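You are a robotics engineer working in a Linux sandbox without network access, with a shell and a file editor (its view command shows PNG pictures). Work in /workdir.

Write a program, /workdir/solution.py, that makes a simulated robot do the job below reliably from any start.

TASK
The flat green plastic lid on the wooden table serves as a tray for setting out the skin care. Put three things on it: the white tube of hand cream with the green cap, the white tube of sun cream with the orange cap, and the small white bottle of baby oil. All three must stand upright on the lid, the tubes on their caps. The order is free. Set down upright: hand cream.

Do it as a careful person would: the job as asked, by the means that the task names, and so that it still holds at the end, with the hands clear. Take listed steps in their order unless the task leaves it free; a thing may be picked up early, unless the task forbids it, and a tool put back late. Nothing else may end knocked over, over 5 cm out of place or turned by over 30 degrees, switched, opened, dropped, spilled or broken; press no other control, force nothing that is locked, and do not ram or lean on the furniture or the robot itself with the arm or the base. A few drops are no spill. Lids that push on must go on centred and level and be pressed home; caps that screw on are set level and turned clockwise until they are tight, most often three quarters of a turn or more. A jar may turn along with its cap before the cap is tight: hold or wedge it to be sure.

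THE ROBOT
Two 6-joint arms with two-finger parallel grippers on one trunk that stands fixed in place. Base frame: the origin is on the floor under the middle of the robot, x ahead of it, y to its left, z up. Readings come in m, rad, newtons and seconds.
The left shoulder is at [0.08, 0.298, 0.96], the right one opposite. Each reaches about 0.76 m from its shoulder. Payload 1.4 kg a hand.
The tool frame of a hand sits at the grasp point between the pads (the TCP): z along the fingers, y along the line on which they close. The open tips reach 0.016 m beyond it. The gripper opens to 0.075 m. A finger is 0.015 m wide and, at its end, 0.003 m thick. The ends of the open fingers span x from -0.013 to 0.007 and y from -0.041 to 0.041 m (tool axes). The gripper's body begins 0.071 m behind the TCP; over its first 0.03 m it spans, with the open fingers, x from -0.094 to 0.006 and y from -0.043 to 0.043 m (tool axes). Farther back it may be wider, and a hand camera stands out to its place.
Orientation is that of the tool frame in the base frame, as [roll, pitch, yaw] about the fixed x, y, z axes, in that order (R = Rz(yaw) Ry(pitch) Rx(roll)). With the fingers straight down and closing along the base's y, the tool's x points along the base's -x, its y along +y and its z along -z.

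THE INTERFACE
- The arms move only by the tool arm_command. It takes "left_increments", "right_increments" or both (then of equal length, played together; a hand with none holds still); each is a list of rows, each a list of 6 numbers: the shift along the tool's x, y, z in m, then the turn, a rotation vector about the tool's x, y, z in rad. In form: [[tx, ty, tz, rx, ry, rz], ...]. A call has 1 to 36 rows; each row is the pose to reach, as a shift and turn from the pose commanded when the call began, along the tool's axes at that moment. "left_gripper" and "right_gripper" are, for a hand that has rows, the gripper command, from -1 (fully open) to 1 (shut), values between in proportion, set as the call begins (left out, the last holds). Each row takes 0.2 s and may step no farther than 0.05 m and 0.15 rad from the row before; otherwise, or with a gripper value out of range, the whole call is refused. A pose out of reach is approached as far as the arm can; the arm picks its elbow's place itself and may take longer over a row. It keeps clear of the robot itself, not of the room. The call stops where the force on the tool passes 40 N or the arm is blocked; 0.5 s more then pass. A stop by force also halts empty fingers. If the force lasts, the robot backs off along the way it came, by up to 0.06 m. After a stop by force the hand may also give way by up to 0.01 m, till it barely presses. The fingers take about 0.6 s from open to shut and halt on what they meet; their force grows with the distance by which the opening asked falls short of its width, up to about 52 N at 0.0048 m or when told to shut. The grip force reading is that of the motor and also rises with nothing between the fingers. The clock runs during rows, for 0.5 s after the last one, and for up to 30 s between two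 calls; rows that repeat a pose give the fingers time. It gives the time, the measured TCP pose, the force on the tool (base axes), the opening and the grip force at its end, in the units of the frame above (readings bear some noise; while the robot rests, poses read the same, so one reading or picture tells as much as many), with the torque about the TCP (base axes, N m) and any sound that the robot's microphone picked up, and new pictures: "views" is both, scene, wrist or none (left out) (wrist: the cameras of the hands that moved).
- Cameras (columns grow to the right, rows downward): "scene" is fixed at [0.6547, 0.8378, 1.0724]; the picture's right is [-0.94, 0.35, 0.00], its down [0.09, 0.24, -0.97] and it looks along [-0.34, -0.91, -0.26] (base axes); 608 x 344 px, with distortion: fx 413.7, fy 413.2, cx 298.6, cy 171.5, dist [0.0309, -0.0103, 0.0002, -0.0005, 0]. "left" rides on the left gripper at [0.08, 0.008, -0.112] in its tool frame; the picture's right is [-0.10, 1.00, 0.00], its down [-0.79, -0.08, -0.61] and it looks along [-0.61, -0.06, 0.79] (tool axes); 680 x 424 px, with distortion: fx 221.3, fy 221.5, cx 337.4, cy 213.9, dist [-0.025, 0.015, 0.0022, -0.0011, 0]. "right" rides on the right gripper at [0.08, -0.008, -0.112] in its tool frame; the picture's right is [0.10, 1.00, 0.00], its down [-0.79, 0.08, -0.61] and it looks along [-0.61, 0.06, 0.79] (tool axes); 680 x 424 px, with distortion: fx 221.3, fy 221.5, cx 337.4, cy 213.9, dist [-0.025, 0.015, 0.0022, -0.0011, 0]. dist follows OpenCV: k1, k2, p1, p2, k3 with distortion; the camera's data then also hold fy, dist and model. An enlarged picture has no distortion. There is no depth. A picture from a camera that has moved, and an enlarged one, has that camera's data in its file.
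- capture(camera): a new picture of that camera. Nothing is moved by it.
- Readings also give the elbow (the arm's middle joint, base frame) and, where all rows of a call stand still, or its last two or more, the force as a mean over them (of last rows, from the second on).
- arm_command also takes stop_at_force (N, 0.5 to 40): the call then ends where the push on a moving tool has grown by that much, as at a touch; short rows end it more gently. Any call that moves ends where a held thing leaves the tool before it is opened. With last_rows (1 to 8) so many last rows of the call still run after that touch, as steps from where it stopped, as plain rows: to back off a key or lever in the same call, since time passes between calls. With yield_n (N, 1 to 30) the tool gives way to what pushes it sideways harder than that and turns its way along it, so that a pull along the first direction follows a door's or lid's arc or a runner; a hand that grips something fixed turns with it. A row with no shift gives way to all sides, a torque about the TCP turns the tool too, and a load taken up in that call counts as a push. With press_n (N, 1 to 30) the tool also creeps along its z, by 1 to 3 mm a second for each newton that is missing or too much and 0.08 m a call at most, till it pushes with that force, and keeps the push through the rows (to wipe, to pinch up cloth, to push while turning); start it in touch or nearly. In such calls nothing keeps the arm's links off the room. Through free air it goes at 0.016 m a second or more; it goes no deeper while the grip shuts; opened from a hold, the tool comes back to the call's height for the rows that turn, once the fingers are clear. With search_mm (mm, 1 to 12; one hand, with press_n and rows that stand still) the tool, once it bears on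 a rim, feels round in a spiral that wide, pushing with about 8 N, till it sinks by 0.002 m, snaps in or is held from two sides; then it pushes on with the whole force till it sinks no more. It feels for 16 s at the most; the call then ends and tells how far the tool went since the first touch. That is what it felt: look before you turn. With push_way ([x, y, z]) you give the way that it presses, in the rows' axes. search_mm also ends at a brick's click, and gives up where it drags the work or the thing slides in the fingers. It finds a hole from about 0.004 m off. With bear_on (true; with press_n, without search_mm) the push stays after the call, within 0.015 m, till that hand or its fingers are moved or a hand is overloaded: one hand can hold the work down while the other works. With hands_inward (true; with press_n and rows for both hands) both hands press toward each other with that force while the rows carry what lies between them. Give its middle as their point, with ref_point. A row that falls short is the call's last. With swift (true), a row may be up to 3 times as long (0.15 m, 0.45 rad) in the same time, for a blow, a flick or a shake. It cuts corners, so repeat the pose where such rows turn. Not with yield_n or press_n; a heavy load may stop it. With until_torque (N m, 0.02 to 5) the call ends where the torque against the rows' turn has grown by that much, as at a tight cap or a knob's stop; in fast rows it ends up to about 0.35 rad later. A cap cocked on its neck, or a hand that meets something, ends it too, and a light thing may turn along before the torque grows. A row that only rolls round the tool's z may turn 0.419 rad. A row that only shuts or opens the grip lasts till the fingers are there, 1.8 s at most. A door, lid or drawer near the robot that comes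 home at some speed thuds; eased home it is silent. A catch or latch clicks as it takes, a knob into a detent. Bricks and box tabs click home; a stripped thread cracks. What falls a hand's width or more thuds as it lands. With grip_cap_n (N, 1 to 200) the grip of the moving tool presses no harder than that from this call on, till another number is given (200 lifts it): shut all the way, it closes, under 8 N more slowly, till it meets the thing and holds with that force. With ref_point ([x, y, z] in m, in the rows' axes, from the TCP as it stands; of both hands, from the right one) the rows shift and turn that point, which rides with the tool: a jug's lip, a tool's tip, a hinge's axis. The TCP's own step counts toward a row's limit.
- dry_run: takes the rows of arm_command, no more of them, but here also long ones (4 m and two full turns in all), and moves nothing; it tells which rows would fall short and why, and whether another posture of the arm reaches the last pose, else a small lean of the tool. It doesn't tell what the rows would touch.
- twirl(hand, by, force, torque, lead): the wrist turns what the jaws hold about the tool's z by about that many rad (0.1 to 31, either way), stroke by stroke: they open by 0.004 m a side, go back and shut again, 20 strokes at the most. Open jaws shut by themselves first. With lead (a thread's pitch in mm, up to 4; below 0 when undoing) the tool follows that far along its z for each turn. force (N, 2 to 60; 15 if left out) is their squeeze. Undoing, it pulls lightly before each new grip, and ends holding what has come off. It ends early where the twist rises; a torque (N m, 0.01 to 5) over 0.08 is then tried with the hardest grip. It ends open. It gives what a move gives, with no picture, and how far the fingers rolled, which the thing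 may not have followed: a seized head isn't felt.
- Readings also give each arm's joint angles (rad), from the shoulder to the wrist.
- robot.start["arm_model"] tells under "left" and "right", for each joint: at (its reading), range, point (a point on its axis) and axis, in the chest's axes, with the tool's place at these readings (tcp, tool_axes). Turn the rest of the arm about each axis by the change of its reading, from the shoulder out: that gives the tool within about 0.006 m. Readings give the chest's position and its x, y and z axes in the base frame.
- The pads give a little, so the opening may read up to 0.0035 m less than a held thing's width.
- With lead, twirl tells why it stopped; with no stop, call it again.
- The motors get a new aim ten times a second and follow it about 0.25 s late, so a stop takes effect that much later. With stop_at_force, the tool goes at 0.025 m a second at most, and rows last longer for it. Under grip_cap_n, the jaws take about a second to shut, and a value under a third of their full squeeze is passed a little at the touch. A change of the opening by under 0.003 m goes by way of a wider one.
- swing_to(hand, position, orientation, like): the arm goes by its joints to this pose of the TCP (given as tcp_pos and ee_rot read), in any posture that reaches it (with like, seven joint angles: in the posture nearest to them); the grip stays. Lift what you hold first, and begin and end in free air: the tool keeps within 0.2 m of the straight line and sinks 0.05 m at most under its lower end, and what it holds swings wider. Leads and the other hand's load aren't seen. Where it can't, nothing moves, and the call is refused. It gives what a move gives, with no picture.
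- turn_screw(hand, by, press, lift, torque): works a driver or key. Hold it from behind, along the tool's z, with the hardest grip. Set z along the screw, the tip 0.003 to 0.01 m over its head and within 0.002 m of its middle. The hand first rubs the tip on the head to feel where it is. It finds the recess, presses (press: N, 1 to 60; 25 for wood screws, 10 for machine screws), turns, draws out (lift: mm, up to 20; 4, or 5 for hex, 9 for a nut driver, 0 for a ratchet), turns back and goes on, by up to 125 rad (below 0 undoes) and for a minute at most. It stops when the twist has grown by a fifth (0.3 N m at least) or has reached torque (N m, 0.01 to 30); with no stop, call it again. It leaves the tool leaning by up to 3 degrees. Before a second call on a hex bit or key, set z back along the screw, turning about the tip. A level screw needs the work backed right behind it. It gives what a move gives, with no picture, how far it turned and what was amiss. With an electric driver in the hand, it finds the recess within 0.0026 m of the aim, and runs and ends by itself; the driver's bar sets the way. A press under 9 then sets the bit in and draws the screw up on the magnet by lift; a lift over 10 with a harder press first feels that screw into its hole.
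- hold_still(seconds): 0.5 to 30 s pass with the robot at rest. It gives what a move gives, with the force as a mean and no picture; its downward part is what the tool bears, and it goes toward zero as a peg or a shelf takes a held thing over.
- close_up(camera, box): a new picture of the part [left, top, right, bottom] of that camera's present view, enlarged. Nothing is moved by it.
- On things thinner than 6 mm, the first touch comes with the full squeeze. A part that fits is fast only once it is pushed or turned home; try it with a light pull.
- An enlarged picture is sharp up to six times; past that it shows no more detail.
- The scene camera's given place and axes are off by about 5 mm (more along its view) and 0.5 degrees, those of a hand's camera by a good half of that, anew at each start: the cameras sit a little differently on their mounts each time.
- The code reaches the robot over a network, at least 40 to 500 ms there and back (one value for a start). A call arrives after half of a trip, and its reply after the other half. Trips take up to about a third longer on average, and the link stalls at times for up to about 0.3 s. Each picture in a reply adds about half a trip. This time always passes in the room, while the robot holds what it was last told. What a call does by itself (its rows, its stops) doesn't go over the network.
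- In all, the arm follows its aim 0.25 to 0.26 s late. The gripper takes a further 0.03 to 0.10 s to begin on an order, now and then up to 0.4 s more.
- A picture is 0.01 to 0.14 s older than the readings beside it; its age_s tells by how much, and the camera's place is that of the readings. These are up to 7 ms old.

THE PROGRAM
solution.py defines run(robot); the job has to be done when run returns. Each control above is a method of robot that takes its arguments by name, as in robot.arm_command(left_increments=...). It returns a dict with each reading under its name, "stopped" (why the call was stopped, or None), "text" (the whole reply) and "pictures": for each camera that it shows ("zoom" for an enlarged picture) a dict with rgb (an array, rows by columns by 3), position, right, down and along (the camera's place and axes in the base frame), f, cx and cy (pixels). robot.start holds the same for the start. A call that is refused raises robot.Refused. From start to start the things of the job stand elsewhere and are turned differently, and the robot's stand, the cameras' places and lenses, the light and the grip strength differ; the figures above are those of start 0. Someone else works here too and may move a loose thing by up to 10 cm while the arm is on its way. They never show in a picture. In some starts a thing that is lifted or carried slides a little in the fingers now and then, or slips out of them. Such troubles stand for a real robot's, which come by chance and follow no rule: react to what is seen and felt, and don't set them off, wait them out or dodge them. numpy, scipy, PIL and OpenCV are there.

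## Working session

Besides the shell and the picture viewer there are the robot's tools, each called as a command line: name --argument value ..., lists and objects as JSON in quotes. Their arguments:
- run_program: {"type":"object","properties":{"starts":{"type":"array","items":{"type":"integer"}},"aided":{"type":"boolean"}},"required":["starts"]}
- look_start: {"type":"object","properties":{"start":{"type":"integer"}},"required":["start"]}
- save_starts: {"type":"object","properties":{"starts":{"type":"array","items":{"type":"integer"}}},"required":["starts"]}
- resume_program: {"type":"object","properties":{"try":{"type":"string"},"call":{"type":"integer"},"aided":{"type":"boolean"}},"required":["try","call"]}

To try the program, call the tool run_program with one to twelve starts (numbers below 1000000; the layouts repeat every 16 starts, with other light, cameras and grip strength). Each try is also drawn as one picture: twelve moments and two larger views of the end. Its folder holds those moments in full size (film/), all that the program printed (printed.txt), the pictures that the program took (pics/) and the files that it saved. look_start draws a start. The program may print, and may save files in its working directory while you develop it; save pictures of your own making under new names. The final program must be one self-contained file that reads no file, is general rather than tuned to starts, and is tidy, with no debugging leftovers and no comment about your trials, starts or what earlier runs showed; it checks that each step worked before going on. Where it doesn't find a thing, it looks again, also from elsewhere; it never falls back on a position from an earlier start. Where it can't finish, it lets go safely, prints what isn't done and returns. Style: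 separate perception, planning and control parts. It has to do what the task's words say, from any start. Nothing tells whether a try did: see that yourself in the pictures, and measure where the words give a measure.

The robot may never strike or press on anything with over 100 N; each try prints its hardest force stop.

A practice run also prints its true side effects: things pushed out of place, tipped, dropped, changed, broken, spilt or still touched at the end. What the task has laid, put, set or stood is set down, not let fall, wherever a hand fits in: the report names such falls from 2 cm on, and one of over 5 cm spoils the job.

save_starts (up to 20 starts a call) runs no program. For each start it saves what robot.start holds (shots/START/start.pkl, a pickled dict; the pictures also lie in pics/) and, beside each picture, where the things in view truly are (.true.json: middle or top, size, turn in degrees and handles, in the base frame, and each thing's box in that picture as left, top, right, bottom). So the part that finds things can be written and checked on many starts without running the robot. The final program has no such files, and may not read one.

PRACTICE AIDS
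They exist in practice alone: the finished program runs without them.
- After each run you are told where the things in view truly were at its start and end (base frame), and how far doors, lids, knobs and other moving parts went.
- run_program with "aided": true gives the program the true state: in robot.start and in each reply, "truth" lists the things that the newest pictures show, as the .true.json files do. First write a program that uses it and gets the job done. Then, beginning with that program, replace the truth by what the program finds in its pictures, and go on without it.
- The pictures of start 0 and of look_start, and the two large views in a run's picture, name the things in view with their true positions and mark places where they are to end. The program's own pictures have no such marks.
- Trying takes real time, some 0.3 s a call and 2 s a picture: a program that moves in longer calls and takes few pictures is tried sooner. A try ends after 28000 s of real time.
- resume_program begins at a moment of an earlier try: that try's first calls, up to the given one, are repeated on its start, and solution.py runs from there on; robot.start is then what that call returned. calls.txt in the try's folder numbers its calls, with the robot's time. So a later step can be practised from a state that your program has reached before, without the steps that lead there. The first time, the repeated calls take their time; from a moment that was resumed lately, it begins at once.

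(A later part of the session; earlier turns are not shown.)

```bash
cd /workdir; cat src/2_perception.py
```

```text
# ======================================================================================
# Perception
# ======================================================================================

# Hue (degrees in the plane of log R/G and log B/G), its half width and the least saturation.
COLOURS = {"teal": (181, 19, 0.16), "green": (221, 20, 0.25), "tray": (254, 15, 0.2), "orange": (298, 24, 0.33)}
FIXED, FAR = 1e-5, 5.0
FAINT_EDGE = 0.12                                           # relative contrast
GONE, STILL_THERE, FOUND, SURE = 0.35, 0.5, 0.68, 0.85      # qualities of a match
FINE_GRAIN = 0.0015                                         # metres to a pixel in a near view
WORK_AREA = np.array([0.58, 0.05, TABLE_Z]), (0.3, 0.5)     # its middle and half sizes


def spread(xy, z, tilt, yaw):
    """How far a pose may be off: standard deviations of its shift and turn."""
    return np.array([xy, xy, z, tilt, tilt, yaw])


def sample(image, pixels):
    flat = pixels.reshape(len(pixels), -1, 2).astype(np.float32, copy=False)
    values = cv2.remap(image, flat, None, cv2.INTER_LINEAR, borderMode=cv2.BORDER_REPLICATE)
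    return values.reshape(pixels.shape[:-1] + image.shape[2:])


def edge_field(tone):
    """Narrow lines on the picture's edges, which hold cosine and sine of twice the direction across them."""
    right, down = (cv2.Sobel(tone, -1, k, 1 - k, scale=0.25) / (tone[..., :1] + 10) for k in (1, 0))
    field = cv2.merge([dot(right, right) - dot(down, down), 2 * dot(right, down)])
    power, across = np.linalg.norm(field, axis=-1), level_way(heading(field) / 2)[..., :2]
    pixels = np.dstack(np.indices(power.shape, np.float32)[::-1])
    crest = (power >= sample(power, pixels + across)) & (power >= sample(power, pixels - across))
    return 3 * cv2.GaussianBlur(field * (crest / (power + FAINT_EDGE ** 2))[..., None], (0, 0), 1.2)


class View:
    """An undistorted picture with its colour and edge maps; `pose` is the best guess of the camera's.

    A cover is a map of the level range beyond which each pixel hides what lies behind it.
    """

    def __init__(self, picture):
        rgb = np.ascontiguousarray(picture["rgb"])
        self.f, self.centre = picture["f"], np.array([picture["cx"], picture["cy"]])
        self.size = rgb.shape[1::-1]
        axes = np.c_[picture["right"], picture["down"], picture["along"]]
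        self.pose = Pose(picture["position"], Rotation.from_matrix(axes).as_matrix())
        lens = np.array([[self.f, 0, picture["cx"]], [0, picture.get("fy", self.f), picture["cy"]], [0, 0, 1]])
        ideal = lens.copy()
        ideal[1, 1] = self.f
        source = cv2.initUndistortRectifyMap(lens, np.array(picture.get("dist", np.zeros(5))), None, ideal,
                                             self.size, cv2.CV_32FC2)[0]
        rgb = cv2.remap(rgb, source, None, cv2.INTER_CUBIC, borderMode=cv2.BORDER_REPLICATE)
        self.cover = FAR * ((source > 2) & (source < np.array(self.size) - 3)).all(-1).astype(np.float32)
        self.cover[[0, -1]] = self.cover[:, [0, -1]] = 0

        self.rgb = cv2.GaussianBlur(rgb.astype(np.float32), (0, 0), 0.7)
        red, green, blue = cv2.split(self.rgb)
        self.tone = cv2.merge([(red + green + blue) / 3, 3 * (red - green), 3 * (blue - green)])
        self.edges = edge_field(self.tone)
        u, v = np.log((red + 10) / (green + 10)), np.log((blue + 10) / (green + 10))
        hue, saturation = np.arctan2(v, u) / DEG, np.hypot(u, v)
        self.colour = {name: (ramp(np.abs(wrap(hue - middle, 360)), half + 4, half - 4)
                              * ramp(saturation, 0.75 * least, 1.25 * least)).astype(np.float32)
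                       for name, (middle, half, least) in COLOURS.items()}

    def pixels_of(self, local):
        return self.centre + self.f * local[..., :2] / np.maximum(local[..., 2:], 0.005)

    def project(self, points):
        return self.pixels_of(self.pose.inv() @ points)

    def project_shifted(self, points, shifts):
        """The pixels of the points for each of the shifts."""
        return self.pixels_of((self.pose.inv() @ points).astype(np.float32) + (shifts @ self.pose.R).astype(np.float32)[:, None])

    def range_to(self, pose):
        return np.linalg.norm((pose.p - self.pose.p)[:2])

    def grain(self, pose):
        """Metres to a pixel at that place."""
        return np.linalg.norm(pose.p - self.pose.p) / self.f

    def with_body(self, cover, rings, beyond):
        """The cover with a body added that is given by rings of points."""
        mask = np.zeros(self.size[::-1], np.uint8)
        local = self.pose.inv() @ rings
        pixels, ahead = (np.clip(self.pixels_of(local), -4000, 4000) * 8).astype(np.int32), local[..., 2] > 0.005
        for i in range(len(rings) - 1):
            slab = pixels[i:i + 2][ahead[i:i + 2]]
            if len(slab) > 2:
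                cv2.fillConvexPoly(mask, cv2.convexHull(slab), 1, shift=3)
        return np.where(cv2.dilate(mask, np.ones((7, 7))), np.minimum(cover, np.float32(beyond)), cover)

    def add_hand(self, hand, gap):
        for rings, depth in ((finger_rings(-1, gap), 0.025), (finger_rings(1, gap), 0.025), (palm_rings(), -0.15)):
            self.cover = self.with_body(self.cover, hand @ rings, self.range_to(hand) + depth)

    def cover_with(self, placed):
        cover = self.cover
        for thing, pose in placed:
            cover = self.with_body(cover, pose @ thing.coarse_rings, self.range_to(pose) - 0.02)
        return cover


# ---- fitting outlines to edges

def outline(view, shape, pose):
    """The shape's outline, evenly thinned: its points (own frame), pixels and outward directions."""
    points, normals = shape.rim(pose.inv() @ view.pose.p)
    pixels = view.project(pose @ points)
    _, keep = np.unique(np.floor(pixels / 3) @ [1, 1e5], return_index=True)
    keep = keep[(view.pose.inv() @ pose @ points[keep])[:, 2] > 0.03]
    return points[keep], pixels[keep], unit((normals[keep] @ pose.R.T @ view.pose.R)[:, :2])


def find_edges(view, pixels, outward, width, of_tray):
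    """For each outline pixel: the offset of the likeliest edge across it, and a weight."""
    steps = np.arange(-2 * width - 3, 2 * width + 3.01, 0.5)
    lines = pixels[:, None] + steps[:, None] * outward[:, None]
    sideways = outward[:, None, ::-1] * [1, -1]
    tone = sum(sample(view.tone, lines + k * sideways) for k in (-1.5, 0, 1.5)) / 3
    change = (tone[:, 4:] - tone[:, :-4]) / (tone[:, 2:-2, :1] + 10)
    # The tray's edge counts only by its loss of green.
    strength = 0.8 * np.maximum(change[..., 1] + change[..., 2], 0) if of_tray else np.linalg.norm(change, axis=-1)
    steps = steps[3:-3]
    before, here, after = strength[:, :-2], strength[:, 1:-1], strength[:, 2:]
    weight = ((here >= before) & (here > after)) * here ** 2 / (here ** 2 + FAINT_EDGE ** 2)
    likely = weight * (here / (here.max(1, keepdims=True) + 1e-6)) ** 0.3 / (1 + (steps / width) ** 2)
    best = np.arange(len(pixels)), likely.argmax(1)
    peak = 0.25 * (before - after)[best] / np.minimum((before + after - 2 * here)[best], -1e-6)
    return steps[best[1]] + np.clip(peak, -0.5, 0.5), weight[best]


@dataclass
class Body:
    """A shape to be fitted: its first pose, how far it may lie from the expected one, and what hides it."""
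    shape: Shape
    pose: Pose
    spread: np.ndarray
    cover: np.ndarray
    expected: Pose = None
    support: float = 0.0    # after the fit: share of its visible outline that lies on an edge,
    seen: float = 0.0       # and share of its outline that is visible


def fit_outlines(view, bodies, widths, camera_spread=np.full(6, FIXED), expected=None):
    """Moves the bodies and the view's camera until the outlines lie on edges, sought within ever fewer pixels."""
    movers = [view] + bodies
    priors = [expected or view.pose] + [body.expected or body.pose for body in bodies]
    scale = np.concatenate([camera_spread] + [body.spread for body in bodies])
    for width in widths:
        rows, offsets, weights = [np.zeros((0, len(scale)))], [[]], [[]]
        for k, body in enumerate(bodies, 1):
            points, pixels, outward = outline(view, body.shape, body.pose)
            depth = FAR - 0.1 if body.shape is TRAY else view.range_to(body.pose)
            visible = sample(body.cover, pixels) > depth if len(points) else np.zeros(1, bool)
            body.support, body.seen = 0.0, visible.mean()
            if visible.sum() < 5:
                continue
            points, outward = body.pose @ points[visible], outward[visible]
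            offset, weight = find_edges(view, pixels[visible], outward, width, body.shape is TRAY)
            body.support = (weight * ramp(np.abs(offset), 2.5, 1.0)).mean()
            local = view.pose.inv() @ points
            pull = np.c_[outward, -dot(outward, local[:, :2]) / local[:, 2]] * view.f / local[:, 2:] @ view.pose.R.T
            row = np.zeros((len(points), len(scale)))
            row[:, :6] = -np.c_[pull, np.cross(points - view.pose.p, pull)]
            row[:, 6 * k:6 * k + 6] = np.c_[pull, np.cross(points - body.pose.p, pull)]
            rows.append(row), offsets.append(offset), weights.append(weight)
        rows, offsets, weights = np.vstack(rows) * scale, np.concatenate(offsets), np.concatenate(weights)
        drift = np.concatenate([mover.pose.minus(prior) for mover, prior in zip(movers, priors)]) / scale
        step = np.zeros(len(scale))
        for _ in range(4):
            robust = weights / (1 + ((offsets - rows @ step) / (0.7 * width)) ** 2) ** 2 / (1 + 0.5 * width) ** 2
            step = np.linalg.solve(rows.T @ (rows * robust[:, None]) + np.eye(len(scale)),
                                   rows.T @ (robust * offsets) - drift)
        for mover, nudge in zip(movers, (step * scale).reshape(-1, 6)):
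            mover.pose = mover.pose.nudged(nudge)


# ---- the tray

def search_tray(view, cover):
    """A rough pose of the tray anywhere on the table, from the view laid flat."""
    cell, span = 0.008, 0.24
    cells = grid((0.52, cell), (0.88, cell), (0, 1)).reshape(131, 221, 3) + WORK_AREA[0] + TRAY_THICK * UP
    pixels = view.project(cells)
    evidence = (2 * sample(view.colour["tray"], pixels) - 1) * (sample(cover, pixels) > FAR - 0.1)
    patch = grid((span, cell), (span, cell))
    best = (TRAY_HALF.prod() / cell ** 2, None)
    for yaw in np.arange(-90, 90, 4) * DEG:
        outside = (np.abs(patch @ turn(UP * yaw)[:2, :2]) - TRAY_HALF).max(1)
        kernel = np.where(outside < 0, 1.0, -1.0 * (outside < 0.024)).reshape(61, 61)
        score = cv2.filter2D(evidence.astype(np.float32), -1, kernel, borderType=cv2.BORDER_CONSTANT)
        if score.max() > best[0]:
            best = (score.max(), standing(cells[np.unravel_index(score.argmax(), score.shape)], yaw))
    return best[1]


def aim_at_tray(view, tray, cover, doubt):
    """Turns the view's camera, by up to thrice the doubt, till the tray's colour lies just inside its outline."""
    points, _, outward = outline(view, TRAY, tray)
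    if len(points) < 10:
        return
    turns = grid(*[(3 * doubt, step * DEG) for step in (0.75, 0.75, 2.0)])
    pixels, outward, green = view.pixels_of((view.pose.inv() @ tray @ points[::3]) @ turn(turns)), outward[::3], view.colour["tray"]
    step = sum(sample(green, pixels - k * outward) - sample(green, pixels + k * outward) for k in (2, 5)) / 2
    score = (step * (sample(cover, pixels) > FAR - 0.1)).mean(1) - 0.004 * dot(turns, turns) / doubt ** 2
    view.pose = view.pose @ Pose(R=turn(turns[score.argmax()]))


def locate_camera(view, scene, camera_spread):
    """Fits the view's camera to the tray, or else the tray anew. Tells whether the tray is seen."""
    expected, cover = view.pose, view.cover_with(scene.poses.items())
    widths = (10, 7, 5, 3, 2, 1.5, 1.5)
    anchored, best = expected, 0.0
    if scene.tray is not None:
        aim_at_tray(view, scene.tray, cover, camera_spread[3])
        tray = Body(TRAY, scene.tray, np.full(6, FIXED), cover)
        fit_outlines(view, [tray], widths, camera_spread, expected)
        if np.linalg.norm(view.pose.minus(expected) / camera_spread) < 4.5 and tray.seen > 0.12 and tray.support > 0.45:
            anchored, best = view.pose, tray.support
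    if best < 0.7:
        view.pose = expected
        guess = search_tray(view, cover)
        if guess is not None:
            tray = Body(TRAY, guess, spread(0.03, FIXED, FIXED, 8 * DEG), cover)
            fit_outlines(view, [tray], (14,) + widths, camera_spread, expected)
            if tray.seen > 0.3 and tray.support > max(0.5, best + 0.15):
                scene.tray = tray.pose
                return True
    view.pose = anchored
    return bool(best > 0)


# ---- the things

@dataclass
class Sighting:
    """A thing fitted to a view: the quality of the match, and the shares that show colour and are in sight."""
    quality: float
    pose: Pose = None
    colour: float = 0.0
    seen: float = 0.0


def best_of(sightings):
    return max(sightings, key=lambda sighting: sighting.quality, default=Sighting(0.0))


def colour_match(view, thing, pose, shifts, cover):
    """For each shift of the pose: how well the thing's colour fills its band, but no lower, and a tube's crimp."""
    def share(points):
        pixels = view.project_shifted(pose @ points, shifts)
        visible = sample(cover, pixels) > view.range_to(pose)
        return (sample(view.colour[thing.colour], pixels) * visible).sum(1) / (visible.sum(1) + 0.5)

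    front = thing.radius * level_way(heading(pose.inv() @ view.pose.p) + np.linspace(-1, 1, 6))
    band = share(np.concatenate([front + z * UP for z in thing.band])) - share(front + (thing.band[0] - 0.012) * UP)
    crimp = np.linspace([-0.028, 0, 0], [0.028, 0, 0], 8) + (thing.height - 0.002) * UP
    return 0.8 * band + 0.4 * share(crimp) if thing.is_tube else band


def rough_match(view, thing, pose, shifts, cover):
    """How well the thing, at each shift of the pose, matches by outline and by colour."""
    points, _, outward = outline(view, thing.shape, pose)
    if len(points) < 10:
        return np.zeros(len(shifts))
    few = slice(None, None, len(points) // 50 + 1)
    pixels = view.project_shifted(pose @ points[few], shifts)
    across = level_way(2 * heading(outward[few]))[:, :2].astype(np.float32)
    match = np.clip(np.einsum("spk,pk->sp", sample(view.edges, pixels), across), -0.2, 1)
    visible = sample(cover, pixels) > view.range_to(pose)
    return np.where(visible, match, 0.25).mean(1) + 0.25 * colour_match(view, thing, pose, shifts, cover)


def confirm(view, thing, pose, pose_spread, cover):
    """Fits the thing from that pose on."""
    body = Body(thing.shape, pose, pose_spread, cover)
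    fit_outlines(view, [body], (3, 2, 2, 1.5, 1.5))
    colour = colour_match(view, thing, body.pose, np.zeros((1, 3)), cover)[0]
    quality = body.support + 0.25 * colour - 0.3 * (1 - body.seen)
    return Sighting(quality * (body.seen > 0.45), body.pose, colour, body.seen)


def search_thing(view, scene, thing, cover, area, yaws, slack, lift=0.0):
    """Sightings of the thing's best matches in an area of the table, given by its middle and half sizes."""
    middle, half = area
    tile = min(half[0], 0.05)
    guesses = []
    for place in middle + grid((half[0] - tile, 2 * tile), (half[1] - tile, 2 * tile), (0, 1)):
        corners = view.project(place + grid((tile, tile), (tile, tile), (0, 1)) + 0.06 * UP)
        if (sample(cover, corners) < view.range_to(Pose(place)) - tile).all():
            continue
        step = np.clip(2.2 * view.grain(Pose(place)), 0.0018, 0.006)
        shifts = grid((tile, step), (tile, step), (lift, 1.5 * step))
        shifts[:, 2] += scene.floor(place + shifts) - TABLE_Z
        for yaw in yaws:
            pose = standing(place, yaw)
            score = rough_match(view, thing, pose, shifts, cover)
            guesses.append((score.max(), pose.shifted(shifts[score.argmax()])))
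    guesses.sort(key=lambda guess: -guess[0])
    return [confirm(view, thing, pose, slack, cover) for score, pose in guesses[:3] if score > 0.3]


def find_thing(view, scene, thing, camera_spread):
    """Looks for the thing where it was, and then round about. Gives the sightings for both."""
    known, cover = scene.poses.get(thing), view.cover_with(scene.others(thing))
    slack = spread(0.006, camera_spread[2], camera_spread[3], 12 * DEG if thing.is_tube else FIXED)
    yaws = np.arange(0, 180, 15) * DEG if thing.is_tube else [0.0]

    def refine(pose):
        found = best_of(search_thing(view, scene, thing, cover, (pose.p, (0.018, 0.018)), yaws, slack, camera_spread[2]))
        if thing.is_tube and found.quality:
            twisted = (found.pose @ Pose(R=turn(UP * yaw)) for yaw in np.arange(0, 180, 5) * DEG)
            best = max(twisted, key=lambda pose: rough_match(view, thing, pose, np.zeros((1, 3)), cover)[0])
            found = best_of([found, confirm(view, thing, best, slack, cover)])
        kept = confirm(view, thing, pose, slack, cover)
        return kept if kept.quality + 0.04 > found.quality else found

    there = Sighting(0.0) if known is None else refine(known)
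    if there.quality > FOUND:
        return there, Sighting(0.0)
    area = WORK_AREA if known is None else (known.p, (0.15, 0.15))
    found = search_thing(view, scene, thing, cover, area, yaws[::3], slack)
    elsewhere = best_of(sighting for sighting in found if sighting.colour > 0.3 or not thing.is_tube)
    return there, refine(scene.at_rest(elsewhere.pose)) if elsewhere.quality > STILL_THERE else Sighting(0.0)


def observe(view, scene, camera_spread):
    """Updates the scene from the view, and the view's pose from the scene. Gives what is seen."""
    expected = view.pose
    tray_seen = locate_camera(view, scene, camera_spread)
    if scene.tray is None:
        return []
    sighted, bodies = Scene(scene.tray, scene.poses), {}
    for thing in THINGS:
        if thing is scene.held:
            continue
        known = scene.poses.get(thing)
        there, elsewhere = find_thing(view, sighted, thing, spread(0, 0.002, 0.6 * DEG, 0) if tray_seen else camera_spread)
        if elsewhere.quality > max(FOUND, there.quality + 0.2) and elsewhere.seen > (0.55 if known is None else 0.8):
            there = elsewhere
        elif there.quality < STILL_THERE:
            if there.seen > 0.8 and there.quality < GONE and view.grain(known) < FINE_GRAIN:
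                scene.forget(thing)
            continue
        rest = sighted.poses[thing] = scene.at_rest(there.pose)
        stayed = known is not None and np.linalg.norm((rest.p - known.p)[:2]) < 0.02
        if stayed and there.seen < 0.7 and np.linalg.norm((rest.p - known.p)[:2]) > 0.008:
            continue    # too little of it is seen to overrule what is known
        if not stayed:
            scene.forget(thing)
        bodies[thing] = Body(thing.shape, there.pose, spread(0.005 if stayed else 0.02, FIXED, FIXED, 15 * DEG),
                             view.cover_with(sighted.others(thing)), Pose(known.p, rest.R) if stayed else rest)
    if tray_seen:
        bodies[TRAY] = Body(TRAY, scene.tray, np.full(6, FIXED), view.cover_with(sighted.poses.items()))
    fit_outlines(view, list(bodies.values()), (3, 2, 2, 1.5), camera_spread, expected)
    for thing in bodies.keys() - {TRAY}:
        grain = view.grain(bodies[thing].pose) / max(bodies[thing].seen, 0.1) ** 2
        if grain < 2 * scene.grain.get(thing, np.inf):
            scene.poses[thing], scene.grain[thing] = scene.at_rest(bodies[thing].pose), grain
    return list(bodies)


def find_held(view, thing, hand, hold):
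    """The thing in the hand. It may have slid or swung from where it was: with the hand at `hold` in its frame."""
    slack = spread(0.003, 0.004, 3 * DEG, 12 * DEG if thing.is_tube else FIXED)
    kept = confirm(view, thing, hand @ hold.inv(), slack, view.cover)
    shifts = grid((0.012, 0.003), (0.006, 0.0015), (0.021, 0.0015)) - [0, 0, 0.012]
    shifts = shifts @ turn(UP * azimuth_of(hand)).T
    guesses = []
    for swing, tip in grid((16 * DEG, 8 * DEG), (3 * DEG, 3 * DEG)) if kept.quality < SURE else []:
        pose = hand @ Pose(R=turn([0, swing, 0])) @ hold.inv()
        pose = Pose(hand.p, turn(tip * level_way(azimuth_of(hand)))) @ pose.shifted(-hand.p)
        score = rough_match(view, thing, pose, shifts, view.cover)
        guesses.append((score.max(), pose.shifted(shifts[score.argmax()])))
    guesses.sort(key=lambda guess: -guess[0])
    found = best_of(confirm(view, thing, pose, slack, view.cover) for _, pose in guesses[:3])
    return kept if kept.quality + 0.02 > found.quality else found


def finger_offset(view, hand, gap):
    """How far, along the tool's y, the open fingers lie from where the camera's data put them."""
    shifts = grid((0.008, 0.00025)) * hand.R[:, 1]
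    score = np.zeros(len(shifts))
    for side in (-1, 1):
        rings = finger_rings(side, gap)[:4]
        for corner, outward in ((0, -side), (2, side)):
            edge = hand @ np.linspace(rings[:-1, corner], rings[1:, corner], 6).reshape(-1, 3)
            inside, outside = (sample(view.tone, view.project_shifted(edge + k * outward * hand.R[:, 1], shifts))[..., 0]
                               for k in (-0.0015, 0.0015))
            score += ((outside - inside) / (outside + inside + 20)).mean(1)
    return shifts[score.argmax()] @ hand.R[:, 1]
```

```bash
cd /workdir; cat src/3_planning.py
```

```text
# ======================================================================================
# Planning
# ======================================================================================

JOINTS = [0, 1, 3, 4, 5, 6]             # those of the seven readings that move
TILTS = np.arange(30, 56, 5) * DEG      # of the fingers from straight down; more tilt reaches farther
LEAST_ROOM, AMPLE_ROOM = 0.008, 0.035
CARRY_Z = TABLE_Z + TRAY_THICK + 0.025  # of a carried thing's foot
FREE_Z = TABLE_Z + TALLEST + 0.03       # above this the hand is clear of all things
SLOT_PITCH = 0.105                      # between the things in their row on the tray
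WAYS_OUT = ((0.05, 0.05), (0.02, 0.065), (0.065, 0.015), (0.0, 0.07))   # back and up from a thing, the best first


def angle_about(axis, a, b):
    return np.arctan2(dot(axis, np.cross(a, b)), dot(a, b) - dot(a, axis) * dot(b, axis))


class Arm:
    """The kinematics of one arm. `error` leads from the tool's pose as read to its true one."""

    def __init__(self, start, side):
        model, chest = start["arm_model"][side], start["chest position"]
        self.side, self.error = side, Pose()
        self.zero, self.limits = np.array(model["at"])[JOINTS], np.array(model["range"])[JOINTS]
        self.points, self.axes = np.array(model["point"])[JOINTS] + chest, unit(np.array(model["axis"])[JOINTS])
        self.tool = Pose(np.add(model["tcp"], chest), Rotation.from_matrix(model["tool_axes"]).as_matrix().T)
        self.wrist = self.points[5] + self.axes[5] * dot(self.axes[5], self.points[4] - self.points[5])
        self.upper, self.fore = np.diff(self.points[1:4], axis=0)
        self.lengths = np.linalg.norm([self.upper, self.fore], axis=1)

    def about(self, joint, angle):
        R = turn(along(self.axes[joint], angle))
        return Pose(self.points[joint] - R @ self.points[joint], R)

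    def tool_at(self, joints):
        pose = self.tool
        for joint in reversed(range(6)):
            pose = self.about(joint, joints[joint] - self.zero[joint]) @ pose
        return pose

    def solve(self, reading):
        """The joint angles for poses as read, and how much farther the arm could stretch there."""
        swing_axis, pitch_axis, _, _, bend_axis, roll_axis = self.axes
        motion = reading @ self.tool.inv()
        swing = angle_about(swing_axis, self.wrist - self.points[0], motion @ self.wrist - self.points[0])
        motion = self.about(0, -swing) @ motion
        pitch = angle_about(pitch_axis, bend_axis, np.cross(pitch_axis, motion.R @ roll_axis))
        rest = self.about(3, -pitch).R @ motion.R
        bend = angle_about(bend_axis, roll_axis, rest @ roll_axis)
        roll = angle_about(roll_axis, bend_axis, self.about(4, -bend).R @ rest @ bend_axis)
        span = motion @ self.wrist + self.about(3, pitch).R @ (self.points[3] - self.wrist) - self.points[1]
        fold = (dot(span, span) - dot(self.lengths, self.lengths)) / (2 * self.lengths.prod())
        elbow = np.arccos(np.clip(fold, -1, 1)) - angle_about(pitch_axis, self.upper, self.fore)
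        shoulder = angle_about(pitch_axis, self.upper + self.about(2, elbow).R @ self.fore, span)
        joints = self.zero + np.stack([swing, shoulder, elbow, wrap(pitch - shoulder - elbow), bend, roll], -1)
        return joints, self.lengths.sum() - np.linalg.norm(span, axis=-1)

    def strain(self, poses):
        """A cost that grows toward the edge of the arm's reach, and is infinite beyond it."""
        reading = poses @ self.error.inv()
        joints, stretch = self.solve(reading)
        play = np.minimum(joints - self.limits[:, 0], self.limits[:, 1] - joints).min(-1)
        x, y, z = np.moveaxis(reading @ CAMERA_BODY, -1, 0)
        meets_body = (x < 0.205) & (z < 0.89) | (np.hypot(x - 0.07, np.abs(y) - 0.3) < 0.115) & (z < 1.05)
        return np.where(meets_body | (stretch < 0.008) | (play < 0.04), np.inf,
                        ramp(stretch, 0.04, 0.008) ** 2 + ramp(play, 0.2, 0.04) ** 2)

    def bearing(self, place):
        return heading(place - self.points[0])


def stacked(poses):
    return Pose([pose.p for pose in poses], [pose.R for pose in poses])


def swept(path):
    """The stack of poses at short steps along a path."""
    legs = [stacked(path[:1])]
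    for a, b in zip(path, path[1:]):
        step = b.minus(a)
        count = int((np.linalg.norm(step[:3]) + 0.15 * np.linalg.norm(step[3:])) / 0.02) + 1
        legs.append(a.nudged(along(step, np.arange(1, count + 1) / count)))
    return Pose(np.concatenate([leg.p for leg in legs]), np.concatenate([leg.R for leg in legs]))


def room(placed, poses, balls):
    """The least distance between the placed things and balls that ride on the poses."""
    points = poses @ balls[0]
    x, y, z = np.moveaxis(points, -1, 0)
    lamp = np.max([x - 0.4, 0.51 - np.abs(y), z - 0.87], axis=0)    # may be clamped to a near corner of the table
    return (np.min([lamp] + [thing.distance(pose.inv() @ points) for thing, pose in placed], axis=0) - balls[1]).min()


def crowding(distance):
    return 3 * ramp(distance, AMPLE_ROOM, LEAST_ROOM) ** 2 if distance > LEAST_ROOM else np.inf


def raised(hand):
    """The same pose, lifted if need be to where the hand is above all things."""
    centres, radii = hand_balls(FULL_GAP)
    return hand.shifted(UP * max(0.0, FREE_Z - ((hand @ centres)[:, 2] - radii).min()))


def cheapest(costs, further, bound=np.inf):
    """The best option below the bound, as (cost, outcome). further(index, bound) gives an added cost and the outcome."""
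    best = (np.inf, None)
    for index in np.argsort(costs):
        if costs[index] + 0.05 >= bound:
            break
        added, outcome = further(index, bound - costs[index])
        if costs[index] + added < bound:
            bound = costs[index] + added
            best = (bound, outcome)
    return best


@dataclass
class Grasp:
    thing: Thing
    arm: Arm
    hold: Pose          # the hand in the thing's frame
    gap: float          # of the open fingers
    way_out: tuple = None

    def path(self, pose):
        """For the thing at that pose: the hand at the thing, just clear of it, and above it."""
        return exit_path(pose @ self.hold, self.way_out)


def exit_path(hand, way_out):
    back, up = way_out[0] * level_way(azimuth_of(hand) + np.pi), way_out[1] * UP
    return [hand, hand.shifted(back + up), raised(hand.shifted(1.3 * back + up))]


def plan_exit(scene, grasp, pose, bound=np.inf):
    """The best way for the open hand to leave the thing at that pose, or to come to it: (cost, way out)."""
    def further(index, _):
        poses, balls = swept(exit_path(pose @ grasp.hold, WAYS_OUT[index])), hand_balls(grasp.gap)
        cost = crowding(room(scene.others(grasp.thing), poses, balls))
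        if cost < np.inf:
            cost += crowding(3 * room([(grasp.thing, pose)], poses, balls)) / 3 + grasp.arm.strain(poses).max() / 4
        return cost, WAYS_OUT[index]

    return cheapest(0.2 * np.arange(len(WAYS_OUT)), further, bound)


def slot_of(scene, thing):
    """Where along the tray the thing belongs: they keep the order in which they are lined up."""
    lengthwise = {other: (scene.tray.inv() @ pose.p)[1] for other, pose in scene.poses.items()}
    return SLOT_PITCH * sum(np.sign(lengthwise[thing] - y) for y in lengthwise.values()) / 2


def spot_options(scene, grasp, slot):
    """Poses for the thing on the tray, with their costs for untidiness and for the arm's strain."""
    x, y, aside = grid((0.069, 0.023), (SLOT_PITCH, SLOT_PITCH / 5), (40 * DEG, 20 * DEG)).T
    places = scene.tray @ np.c_[x, y, np.full(len(x), TRAY_THICK)]
    spots = standing(places, grasp.arm.bearing(places) + aside - azimuth_of(grasp.hold), places[:, 2])
    costs = 12 * np.abs(y - slot) + 4 * np.abs(x) + ramp(np.abs(x), 0.05, 0.1) + 0.5 * aside ** 2
    return costs + grasp.arm.strain(spots @ grasp.hold), spots


def plan_spot(scene, grasp, options, bound=np.inf):
    """The best of these poses on the tray: (cost, pose)."""
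    costs, spots = options

    def further(index, bound):
        cost = crowding(room(scene.others(grasp.thing), spots[index], (grasp.thing.skin, 0.012)))
        return cost + (plan_exit(scene, grasp, spots[index], bound - cost)[0] if cost < bound else 0), spots[index]

    return cheapest(costs, further, bound)


def loaded_balls(grasp):
    centres, radii = hand_balls(grasp.gap - 0.025)
    skin = grasp.hold.inv() @ grasp.thing.skin
    return np.concatenate([centres, skin]), np.r_[radii, np.zeros(len(skin))]


def plan_carry(scene, grasp, pose, spot, bound=np.inf):
    """The hand's path that takes the thing from its pose to above the spot, round or else over the others."""
    first, last = (standing(end.p, heading(end.R[:, 0]), CARRY_Z) @ grasp.hold for end in (pose, spot))
    lift, step = UP * (FREE_Z - CARRY_Z), last.minus(first)
    paths = [[first, last], [first, first.shifted(lift), last.shifted(lift), last]]
    costs = [0.0, 4.0]
    for share, way, aside in combinations([0, 0.5, 1], np.arange(8) * np.pi / 4, [0.06, 0.12]):
        corner = first.nudged(share * step).shifted(aside * level_way(way))
        paths.append([first, corner, last])
        costs.append(0.1 + 3 * (np.linalg.norm([first.p, last.p] - corner.p, axis=1).sum() - np.linalg.norm(step[:3])))
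    balls = loaded_balls(grasp)

    def further(index, _):
        poses = swept(paths[index])
        cost = crowding(room(scene.others(grasp.thing), poses, balls)) / 2
        return cost + (grasp.arm.strain(poses).max() / 4 if cost < np.inf else 0), paths[index]

    return cheapest(costs, further, bound)


def upright_grasps(arm, thing, pose):
    """Families of grasps that differ only by azimuth: (costs, hand poses, gap of the open fingers).

    A tube is best taken by its flat faces, onto which the fingers turn it; else by its edges.
    """
    radial, width_way = arm.bearing(pose.p), heading(pose.R[:, 0])
    if thing.is_tube:
        styles = [(0.0, width_way, np.arange(-35, 36, 7), 0.093, 0.06),
                  (1.2, width_way + np.pi / 2, np.arange(-8, 9, 8), 0.08, FULL_GAP)]
    else:
        styles = [(0.0, radial, np.arange(-72, 73, 12), 0.085, FULL_GAP)]
    for base, square, skews, height, gap in styles:
        aside = wrap(square + skews * DEG - radial, np.pi)
        for tilt in TILTS:
            hands = Pose(pose.p + height * UP - 0.004 * level_way(radial + aside), tool_axes(radial + aside, tilt))
            yield base + 0.3 * aside ** 2 + 0.8 * abs(tilt - 35 * DEG) + 0.5 * thing.is_tube * (skews / 25) ** 2, hands, gap


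def plan_grasp(scene, things, arms, possible):
    """The grasp that makes the easiest next move of one of the things onto the tray, or None.

    `arms` gives each arm's present pose; possible(grasp) has the last word on whether the arm can do it.
    """
    costs, options = [], []
    for thing in things:
        pose = scene.poses[thing]
        for arm, now in arms.items():
            for own, hands, gap in upright_grasps(arm, thing, pose):
                own = own + arm.strain(hands) + np.minimum(3 * np.linalg.norm((hands.p - now.p)[:, :2], axis=1), 0.6)
                grasps = {k: Grasp(thing, arm, pose.inv() @ hands[k], gap) for k in np.flatnonzero(own < np.inf)}
                if grasps:
                    model = next(iter(grasps.values()))
                    family = (model, spot_options(scene, model, slot_of(scene, thing)))
                    costs += [own[k] + family[1][0].min() for k in grasps]
                    options += [(grasp, family) for grasp in grasps.values()]
    best_spots = {}

    def further(index, bound):
        grasp, (model, spots) = options[index]
        pose = scene.poses[grasp.thing]
        cost, grasp.way_out = plan_exit(scene, grasp, pose, bound)
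        if cost < bound:
            if id(model) not in best_spots:
                best_spots[id(model)] = plan_spot(scene, model, spots, spots[0].min() + bound)
            spot_cost, spot = best_spots[id(model)]
            cost += spot_cost - spots[0].min()
        if cost < bound:
            cost += plan_carry(scene, grasp, pose, spot @ model.hold @ grasp.hold.inv(), bound - cost)[0]
        return (cost if cost >= bound or possible(grasp) else np.inf), grasp

    return cheapest(costs, further)[1]


def lookout(arm, target, shift):
    """A pose high above the table from which the hand's camera sees the target beside the fingers."""
    place = np.array([0.29, arm.points[0, 1] * 0.65, 1.09]) + shift
    return Pose(place, tool_axes(np.clip(heading(target - place + [0.2, 0, 0]), -35 * DEG, 35 * DEG), 25 * DEG))


def parking(arm):
    return Pose([0.3, arm.points[0, 1] * 1.35, 1.04], tool_axes(0.0, 20 * DEG))
```

```bash
cd /workdir; cat src/4_control.py; cat dev/dbg.py
```

```text
# ======================================================================================
# Control
# ======================================================================================

JOINT_LAG = np.array([3, 11, 10, 7, 6, 5]) / 1000   # by which friction holds each joint short of its aim
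GRIP_N = 25
BRISK, STEADY, GENTLE = 0.18, 0.1, 0.04             # speeds of the hand
LOOKOUT_SHIFTS = ([0, 0, 0], [0.08, 0, -0.04], [-0.02, 0.14, -0.02], [0.04, -0.14, -0.02])


class Setback(Exception):
    """A step hasn't worked out. The job goes on from a fresh look."""


class Hand:
    """Moves one hand to true poses, making up for soft joints, and keeps track of where it is."""

    def __init__(self, robot, side):
        self.robot, self.side, self.arm = robot, side, Arm(robot.start, side)
        self.note(robot.start)
        self.aim = self.reading                             # as last commanded
        self.bias, self.ways = np.zeros(6), np.zeros(6)     # of the aim from the reading; last ways of the joints
        self.doubt = 1.0                                    # about the arm's error, from 0 to 1
        view = View(robot.start["pictures"][side])
        self.given_mount = self.reading.inv() @ view.pose
        self.finger_offsets = [finger_offset(view, self.reading, self.gap)]

    def note(self, reply):
        axes = Rotation.from_euler("xyz", reply[f"{self.side}_ee_rot"]).as_matrix()
        self.reading, self.gap = Pose(reply[f"{self.side}_tcp_pos"], axes), reply[f"{self.side}_finger_gap"]

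    @property
    def pose(self):
        return self.reading @ self.arm.error

    @property
    def mount(self):
        return Pose([0, -np.median(self.finger_offsets), 0]) @ self.given_mount

    def view(self):
        """A new picture from the hand's camera, placed where that is believed to be."""
        view = View(self.robot.capture(camera=self.side)["pictures"][self.side])
        self.reading = view.pose @ self.given_mount.inv()
        if self.gap > 0.058 and self.pose.p[2] > FREE_Z:
            self.finger_offsets.append(finger_offset(view, self.reading, self.gap))
        view.pose = self.pose @ self.mount
        return view

    def correct(self, view, anchored):
        """Takes over the camera's fitted pose."""
        self.arm.error = self.reading.inv() @ view.pose @ self.mount.inv()
        self.doubt = 0.25 if anchored else max(0.25, 0.7 * self.doubt)

    def rows_to(self, aims):
        steps = (self.aim.inv() @ aim for aim in aims)
        return [step.p.tolist() + turn_of(step.R).tolist() for step in steps]

    def can_follow(self, path):
        rows = self.rows_to([pose @ self.arm.error.inv() for pose in path])
        return "fall short" not in self.robot.dry_run(**{f"{self.side}_increments": rows})["text"]

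    def send(self, aims, gap=None, **options):
        if gap is not None:
            options[f"{self.side}_gripper"] = float(1 - 2 * gap / FULL_GAP)
        reply = self.robot.arm_command(**{f"{self.side}_increments": self.rows_to(aims)}, **options)
        before = self.reading
        self.note(reply)
        step = self.reading.minus(before)
        self.doubt = min(max(self.doubt, 0.75), self.doubt + 1.5 * np.linalg.norm(step * [1, 1, 1, 0.2, 0.2, 0.2]))
        self.aim = aims[-1]
        if reply["stopped"] or "out of reach" in reply["text"]:
            self.aim, self.bias, self.ways = self.reading, np.zeros(6), np.zeros(6)
            raise Setback(f"the {self.side} hand fell short: {reply['stopped'] or 'out of reach'}")

    def go(self, target, speed, gap=None, free=True):
        """Moves straight to a true pose, starting and ending softly. A free move teaches the bias."""
        wanted = target @ self.arm.error.inv()
        joints, earlier = self.arm.solve(stacked([wanted, wanted.nudged(0.3 * self.reading.minus(wanted))]))[0]
        self.ways = np.where(np.abs(joints - earlier) > 0.001, np.sign(joints - earlier), self.ways)
        lead = self.arm.tool_at(joints + JOINT_LAG * self.ways).minus(self.arm.tool_at(joints))
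        step = wanted.nudged(lead + self.bias).minus(self.aim)
        count = int(max(np.linalg.norm(step[:3]) / speed, np.linalg.norm(step[3:]) / min(0.48, 4 * speed)) / 0.2) + 2
        share = np.arange(1, count + 1) / count
        aims = [self.aim.nudged(step * s) for s in share * share * (3 - 2 * share)]
        for first in range(0, count, 36):
            self.send(aims[first:first + 36], gap)
        if free:
            limit = spread(0.015, 0.02, 3 * DEG, 3 * DEG)
            self.bias = np.clip(self.bias + 0.5 * wanted.minus(self.reading), -limit, limit)

    def settle(self, target, speed, tolerance=0.003):
        """The same, and then again till the readings agree."""
        for _ in range(3):
            self.go(target, speed)
            if np.linalg.norm(self.pose.minus(target) * [1, 1, 1, 0.1, 0.1, 0.1]) < tolerance:
                break

    def travel(self, target, gap=None):
        """Goes up clear of the things, if it isn't yet, and on to a pose up there."""
        if raised(self.pose).p[2] > self.pose.p[2] + 0.012:
            self.go(raised(self.pose), STEADY)
        self.go(target, BRISK, gap)

    def set_gap(self, gap):
        self.send([self.aim] * (6 if gap == 0 else 4), gap, grip_cap_n=GRIP_N)


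class Job:
    def __init__(self, robot):
        self.robot, self.scene = robot, Scene()
        self.hands = [Hand(robot, side) for side in ("left", "right")]
        self.scene_camera = None

    # ---- looking

    def look(self, hand, grasp=None):
        """Updates the scene and the hand's pose from its camera, and also the grasp if a thing is held."""
        view = hand.view()
        view.add_hand(hand.pose, hand.gap)
        if grasp:
            held = find_held(view, grasp.thing, hand.pose, grasp.hold)
            if held.quality < STILL_THERE or hand.gap < 0.003:
                raise Setback(f"the {grasp.thing.name} isn't seen in the hand")
            grasp.hold = held.pose.inv() @ hand.pose
            view.hidden |= view.silhouette(held.pose @ grasp.thing.coarse_rings, grow=4)
        hand.correct(view, observe(view, self.scene, hand.doubt * spread(0.012, 0.012, 2.7 * DEG, 2.7 * DEG)))

    def look_from_side(self, picture=None):
        view = View(picture or self.robot.capture(camera="scene")["pictures"]["scene"])
        doubt = 1.0 if self.scene_camera is None else 0.25
        view.pose = self.scene_camera or view.pose
        for hand in self.hands:
            view.add_hand(hand.pose, hand.gap)
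        if observe(view, self.scene, doubt * spread(0.006, 0.005, 0.5 * DEG, 0.5 * DEG)):
            self.scene_camera = self.scene_camera or view.pose

    def survey(self):
        """Looks over the table with both hands, and from further places while something is missing."""
        for shift in LOOKOUT_SHIFTS:
            for hand in self.hands:
                self.make_way_for(hand)
                middle = np.array([0.55, 0.05, TABLE_Z]) if self.scene.tray is None else self.scene.tray.p - [0.1, 0, 0]
                hand.travel(lookout(hand.arm, middle + [0, 2 * shift[1], 0], shift), FULL_GAP)
                self.look(hand)
            if len(self.scene.poses) == len(THINGS):
                break
            self.look_from_side()

    def check_in_place(self, grasp, planned, tolerance):
        """The thing's pose, if it is still about as planned and the way to it is free."""
        pose = self.scene.poses.get(grasp.thing)
        if pose is not None:
            twist = wrap(heading(pose.R[:, 0]) - heading(planned.R[:, 0]), np.pi) * grasp.thing.is_tube
            pose = Pose(pose.p, turn(UP * twist) @ planned.R)
            if np.linalg.norm(pose.p - planned.p) < tolerance and abs(twist) < 15 * DEG:
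                poses = swept(grasp.path(pose))
                if room(self.scene.others(grasp.thing), poses, hand_balls(grasp.gap)) > LEAST_ROOM / 2:
                    return pose
        raise Setback(f"the {grasp.thing.name} or its neighbours aren't as they were")

    # ---- steps

    def hand_of(self, arm):
        return next(hand for hand in self.hands if hand.arm is arm)

    def park(self, hand):
        if np.linalg.norm(hand.pose.p - parking(hand.arm).p) > 0.04:
            hand.travel(parking(hand.arm))

    def make_way_for(self, hand):
        self.park(next(other for other in self.hands if other is not hand))

    def reach_for(self, hand, grasp):
        """Brings the open fingers round the thing, looking again at every stage. Gives the thing's pose."""
        pose = self.scene.poses[grasp.thing]
        self.make_way_for(hand)
        hand.travel(grasp.path(pose)[2], grasp.gap)
        self.look(hand)
        pose = self.check_in_place(grasp, pose, 0.025)
        try:
            hand.go(grasp.path(pose)[1], STEADY)
            self.look(hand)
            for _ in range(3):
                pose = self.check_in_place(grasp, pose, 0.015)
                hand.settle(grasp.path(pose)[0], GENTLE)
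                self.look(hand)
                pose = self.check_in_place(grasp, pose, 0.015)
                if (np.abs((pose @ grasp.hold).inv() @ hand.pose.p) < [0.005, 0.0025, 0.005]).all():
                    break
        except Setback:
            self.withdraw(hand, grasp.path(pose))
            raise
        return pose

    def withdraw(self, hand, path):
        for pose in path[1:]:
            if pose.p[2] > hand.pose.p[2] + 0.005:
                hand.go(pose, STEADY)

    def take(self, hand, grasp, pose):
        grasp.hold = pose.inv() @ hand.pose
        hand.set_gap(0)
        self.scene.held = grasp.thing
        self.scene.forget(grasp.thing)
        if hand.gap < 0.008:
            raise Setback(f"the fingers missed the {grasp.thing.name}")
        hand.settle(standing(pose.p, heading(pose.R[:, 0]), CARRY_Z) @ grasp.hold, GENTLE, 0.006)

    def carry(self, hand, grasp, slot):
        """Takes the held thing to above a free spot on the tray. Gives that spot."""
        for _ in range(4):
            self.look(hand, grasp)
            pose = hand.pose @ grasp.hold.inv()
            costs, spots = spot_options(self.scene, grasp, slot)
            away = np.linalg.norm((spots.p - pose.p)[:, :2], axis=1)
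            away += 0.1 * np.abs(wrap(heading(spots.R[..., 0]) - heading(pose.R[:, 0])))
            _, spot = plan_spot(self.scene, grasp, (costs + 0.5 * ramp(away, 0.01, 0.04), spots))
            if spot is None:
                break
            if np.linalg.norm((spot.p - pose.p)[:2]) < 0.02 and abs(wrap(heading(spot.R[:, 0]) - heading(pose.R[:, 0]))) < 0.3:
                return spot
            _, path = plan_carry(self.scene, grasp, pose, spot)
            if path is None:
                break
            for corner in path[1:]:
                hand.go(corner, STEADY)
        raise Setback(f"no way to a free spot for the {grasp.thing.name}")

    def set_down(self, hand, grasp, spot):
        """Lowers the held thing upright until the spot bears it."""
        for _ in range(3):
            hand.settle(spot.shifted(0.008 * UP) @ grasp.hold, GENTLE)
            self.look(hand, grasp)
            pose = hand.pose @ grasp.hold.inv()
            spot = standing(spot.p, heading(pose.R[:, 0]), spot.p[2])
            if pose.lean < 3 * DEG and pose.p[2] < spot.p[2] + 0.014:
                break
        spot = standing(pose.p, heading(pose.R[:, 0]), spot.p[2])
        for depth in np.arange(0.006, 0.03, 0.005):
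            target = spot.shifted(-depth * UP) @ grasp.hold
            hand.go(target, GENTLE / 2, free=False)
            if hand.pose.p[2] > target.p[2] + 0.004:
                break

    def let_go(self, hand, grasp):
        """Opens the fingers, backs away, and looks whether the thing stands."""
        pose = self.scene.at_rest(hand.pose @ grasp.hold.inv())
        grasp.hold = pose.inv() @ hand.pose
        grasp.way_out = plan_exit(self.scene, grasp, pose)[1] or grasp.way_out
        hand.set_gap(grasp.gap)
        self.scene.held, self.scene.poses[grasp.thing] = None, pose
        path = grasp.path(pose)
        hand.go(path[1], GENTLE)
        self.look(hand)
        self.withdraw(hand, path)

    def move_to_tray(self, grasp):
        hand, slot = self.hand_of(grasp.arm), slot_of(self.scene, grasp.thing)
        pose = self.reach_for(hand, grasp)
        try:
            self.take(hand, grasp, pose)
            self.set_down(hand, grasp, self.carry(hand, grasp, slot))
        finally:
            self.let_go(hand, grasp)

    # ---- the whole

    def left_to_do(self):
        return [thing for thing in THINGS if not self.scene.stands_on_tray(thing)]

    def next_grasp(self):
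        def possible(grasp):
            return self.hand_of(grasp.arm).can_follow(grasp.path(self.scene.poses[grasp.thing])[::-1])

        things = [thing for thing in self.left_to_do() if thing in self.scene.poses]
        return plan_grasp(self.scene, things, {hand.arm: hand.pose for hand in self.hands}, possible)

    def run(self):
        self.look_from_side(self.robot.start["pictures"]["scene"])
        self.survey()
        for _ in range(16):
            try:
                if len(self.scene.poses) < len(THINGS):
                    self.survey()
                grasp = self.next_grasp()
                if grasp is None:
                    break
                self.move_to_tray(grasp)
            except Setback as setback:
                print(f"Looking again: {setback}.")
        for hand in self.hands:
            self.park(hand)


def run(robot):
    job = Job(robot)
    job.run()
    for thing in job.left_to_do():
        print(f"Not done: the {thing.name} doesn't stand on the tray.")


# ---------------------------------------------------------------- DEV ONLY
import pickle, time, copy, traceback
_N={'hand cream':'hand cream tube','sun cream':'sun cream tube','baby oil':'baby oil bottle'}
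class _Tap:
    def __init__(s,r):
        s.r=r; s.start=r.start; s.Refused=r.Refused; s.n=0; s.t=0; s.truth={}; s.pic=None; s.log=[]; s.note(r.start)
    def note(s,rep):
        s.t=rep.get('t',s.t)
        for t in rep.get('truth') or []:
            o=s.truth.get(t['name'])
            if o and t['name']!='lid' and (np.linalg.norm(np.subtract(o['centre'],t['centre']))>0.004) and t['name']!=_N.get(getattr(_G.get('job') and _G['job'].scene.held,'name',None)): _log('   TRUTH moved',t['name'],o['centre'],'->',t['centre'],t['yaw'],t['tilt'])
            s.truth[t['name']]=t
        for k,p in (rep.get('pictures') or {}).items(): s.pic=(s.n,k,{a:b for a,b in p.items() if a!='rgb'})
        s.log.append({k:v for k,v in rep.items() if k!='pictures'})
    def __getattr__(s,k):
        def f(**kw):
            s.n+=1
            rep=getattr(s.r,k)(**kw); s.note(rep)
            if rep.get('stopped') or (k=='arm_command' and 'out of reach' in rep['text']) or (k=='dry_run' and 'fall short' in rep['text']): _log('   !!',k,rep.get('stopped'),[l for l in rep['text'].split('\n') if 'reach' in l or 'short' in l])
            if 'sound' in rep.get('text','') or 'heard' in rep.get('text',''): _log('   SOUND',[l for l in rep['text'].split('\n') if 'sound' in l or 'heard' in l])
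            return rep
        return f
_G={'looks':[]}
_f=open('log.txt','w')
def _log(*a):
    tap=_G.get('tap'); _f.write((f'{tap.n:3d} {tap.t:6.1f} ' if tap else '')+' '.join(map(str,a))+'\n'); _f.flush()
_K6=np.r_[[1000]*3,[57.3]*3]
def _v(a,n=0): return '['+' '.join(f'{x:.{n}f}' for x in a)+']'
def _wrap(owner,name,after=None,before=None):
    old=owner[name] if isinstance(owner,dict) else getattr(owner,name)
    def new(*a,**k):
        if before: before(*a,**k)
        out=old(*a,**k)
        if after: after(out,*a,**k)
        return out
    if isinstance(owner,dict): owner[name]=new
    else: setattr(owner,name,new)
def _draw(view,items):
    im=np.clip(view.rgb[:,:,::-1],0,255).astype(np.uint8).copy()
    for shape,pose in items:
        P,uv,n=outline(view,shape,pose)
        if len(P)<2: continue
        off,q=find_edges(view,uv,n,1.5,shape is TRAY)
        for a,c,d in zip(uv,off,q):
            if np.abs(a).max()<3000: cv2.circle(im,(int(round(a[0])),int(round(a[1]))),1,(0,0,255) if abs(c)<1.5 and d>0.3 else (255,0,0),-1)
    return im
def _pp(p): return None if p is None else (p.p,p.R)
def _obs_before(view,scene,cs):
    tap=_G['tap']
    if tap.n==0: tap.pic=(0,'scene',{a:b for a,b in tap.start['pictures']['scene'].items() if a!='rgb'})
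    pass; _G['q']={}; _G['p0']=view.pose
    _G['looks'].append(dict(pic=tap.pic,cam=_pp(view.pose),spread=cs,tray=_pp(scene.tray),poses={t.name:_pp(p) for t,p in scene.poses.items()},grain={t.name:g for t,g in scene.grain.items()},held=getattr(scene.held,'name',None),hold=_G.get('hold'),hands={h.side:(_pp(h.pose),h.gap) for h in _G['job'].hands},truth=copy.deepcopy(tap.truth)))
def _obs_after(out,view,scene,cs):
    tap=_G['tap']; line=f'look {tap.pic[1]} tray={int(out)} d{_v(view.pose.minus(_G["p0"])*_K6)}'
    tt=tap.truth.get('green box lid'); al=Pose()
    if tt and scene.tray is not None: al=standing(tt['centre'],wrap((tt['yaw']+90)*DEG-heading(scene.tray.R[:,0]),np.pi)+heading(scene.tray.R[:,0]))@scene.tray.inv()
    for th in THINGS:
        if th in _G['q'] and (_G['q'][th][0].seen>0.3 or _G['q'][th][1].quality):
            a,b=_G['q'][th]; line+=f' | {th.name[:4]} {a.quality:.2f}/{a.seen:.1f}'+(f'/{b.quality:.2f}' if b.quality else '')
            t=tap.truth.get(_N[th.name])
            if th not in scene.poses: line+=' -'
            elif t:
                p=al@scene.poses[th]; line+=f' e{_v(((p@[0,0,th.height/2])-t["centre"])[:2]*1000)}'+(f'{wrap(heading(p.R[:,0])/DEG-t["yaw"],180):.0f}' if th.is_tube else '')
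    items=[(t.shape,p) for t,p in scene.poses.items()]+([(TRAY,scene.tray)] if scene.tray is not None else [])
    if _G.get('held'):
        th,s=_G.pop('held'); p=view.pose@_G['p0'].inv()@s.pose; items.append((th.shape,p)); t=tap.truth.get(_N[th.name])
        hold=s.pose.inv()@_G['hand']
        line+=f' || held q{s.quality:.2f} z{(p.p[2]-TABLE_Z)*1000:.0f} lean{p.lean/DEG:.1f} hold{_v(hold.p*1000)} t{180-hold.lean/DEG:.0f}'+(f' TRUE z{(t["centre"][2]-th.height/2-TABLE_Z)*1000:.0f} tilt{t["tilt"]}' if t else '')
    _log(line)
    im=_draw(view,items); cv2.putText(im,f'{tap.n}',(5,20),0,0.7,(0,255,255),2); cv2.imwrite(f'fit{tap.n:03d}.jpg',im,[1,88])
def _go_after(out,h,target,speed,*a,**k): _log(f'  go {h.side[0]} {_v(target.p*1000)} az{wrap(azimuth_of(target))/DEG:.0f} t{180-target.lean/DEG:.0f} miss{_v(h.pose.minus(target)*_K6,1)} bias{_v(h.bias[:3]*1000)} gap{h.gap*1000:.1f}')
_wrap(globals(),'observe',_obs_after,_obs_before)
_wrap(globals(),'find_thing',lambda out,view,scene,thing,*a,**k:_G['q'].__setitem__(thing,out))
_wrap(globals(),'find_held',lambda out,view,thing,hand,hold,*a:(_G.update(held=(thing,out),hand=hand,hold=_pp(hold)), out.quality<STILL_THERE and _log('   held quality',out.quality)))
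_wrap(Hand,'go',_go_after)
_wrap(Hand,'set_gap',lambda out,h,gap:_log(f'  gap {gap} -> {h.gap}'))
for _n in ('survey','reach_for','take','carry','set_down','let_go'):
    if hasattr(Job,_n): _wrap(Job,_n,before=lambda *a,_n=_n,**k:_log('==',_n,*[g.thing.name+' '+g.arm.side+f' out{g.way_out} gap{g.gap}' for g in a if isinstance(g,Grasp) and _n=='reach_for']))
_wrap(Job,'__init__',lambda out,j,r:(_G.update(job=j),_log('finger offsets',[h.finger_offsets for h in j.hands])))
_wrap(Setback,'__init__',before=lambda s,*a:_log('SETBACK',*a))
_run=run
def run(robot):
    _G['tap']=tap=_Tap(robot); t0=time.process_time()
    try: _run(tap)
    finally:
        _log('END cpu',time.process_time()-t0,[np.round(np.array(h.finger_offsets)*1000,1).tolist() for h in _G['job'].hands])
        pickle.dump(dict(looks=_G['looks'],log=tap.log),open('looks.pkl','wb'))
```

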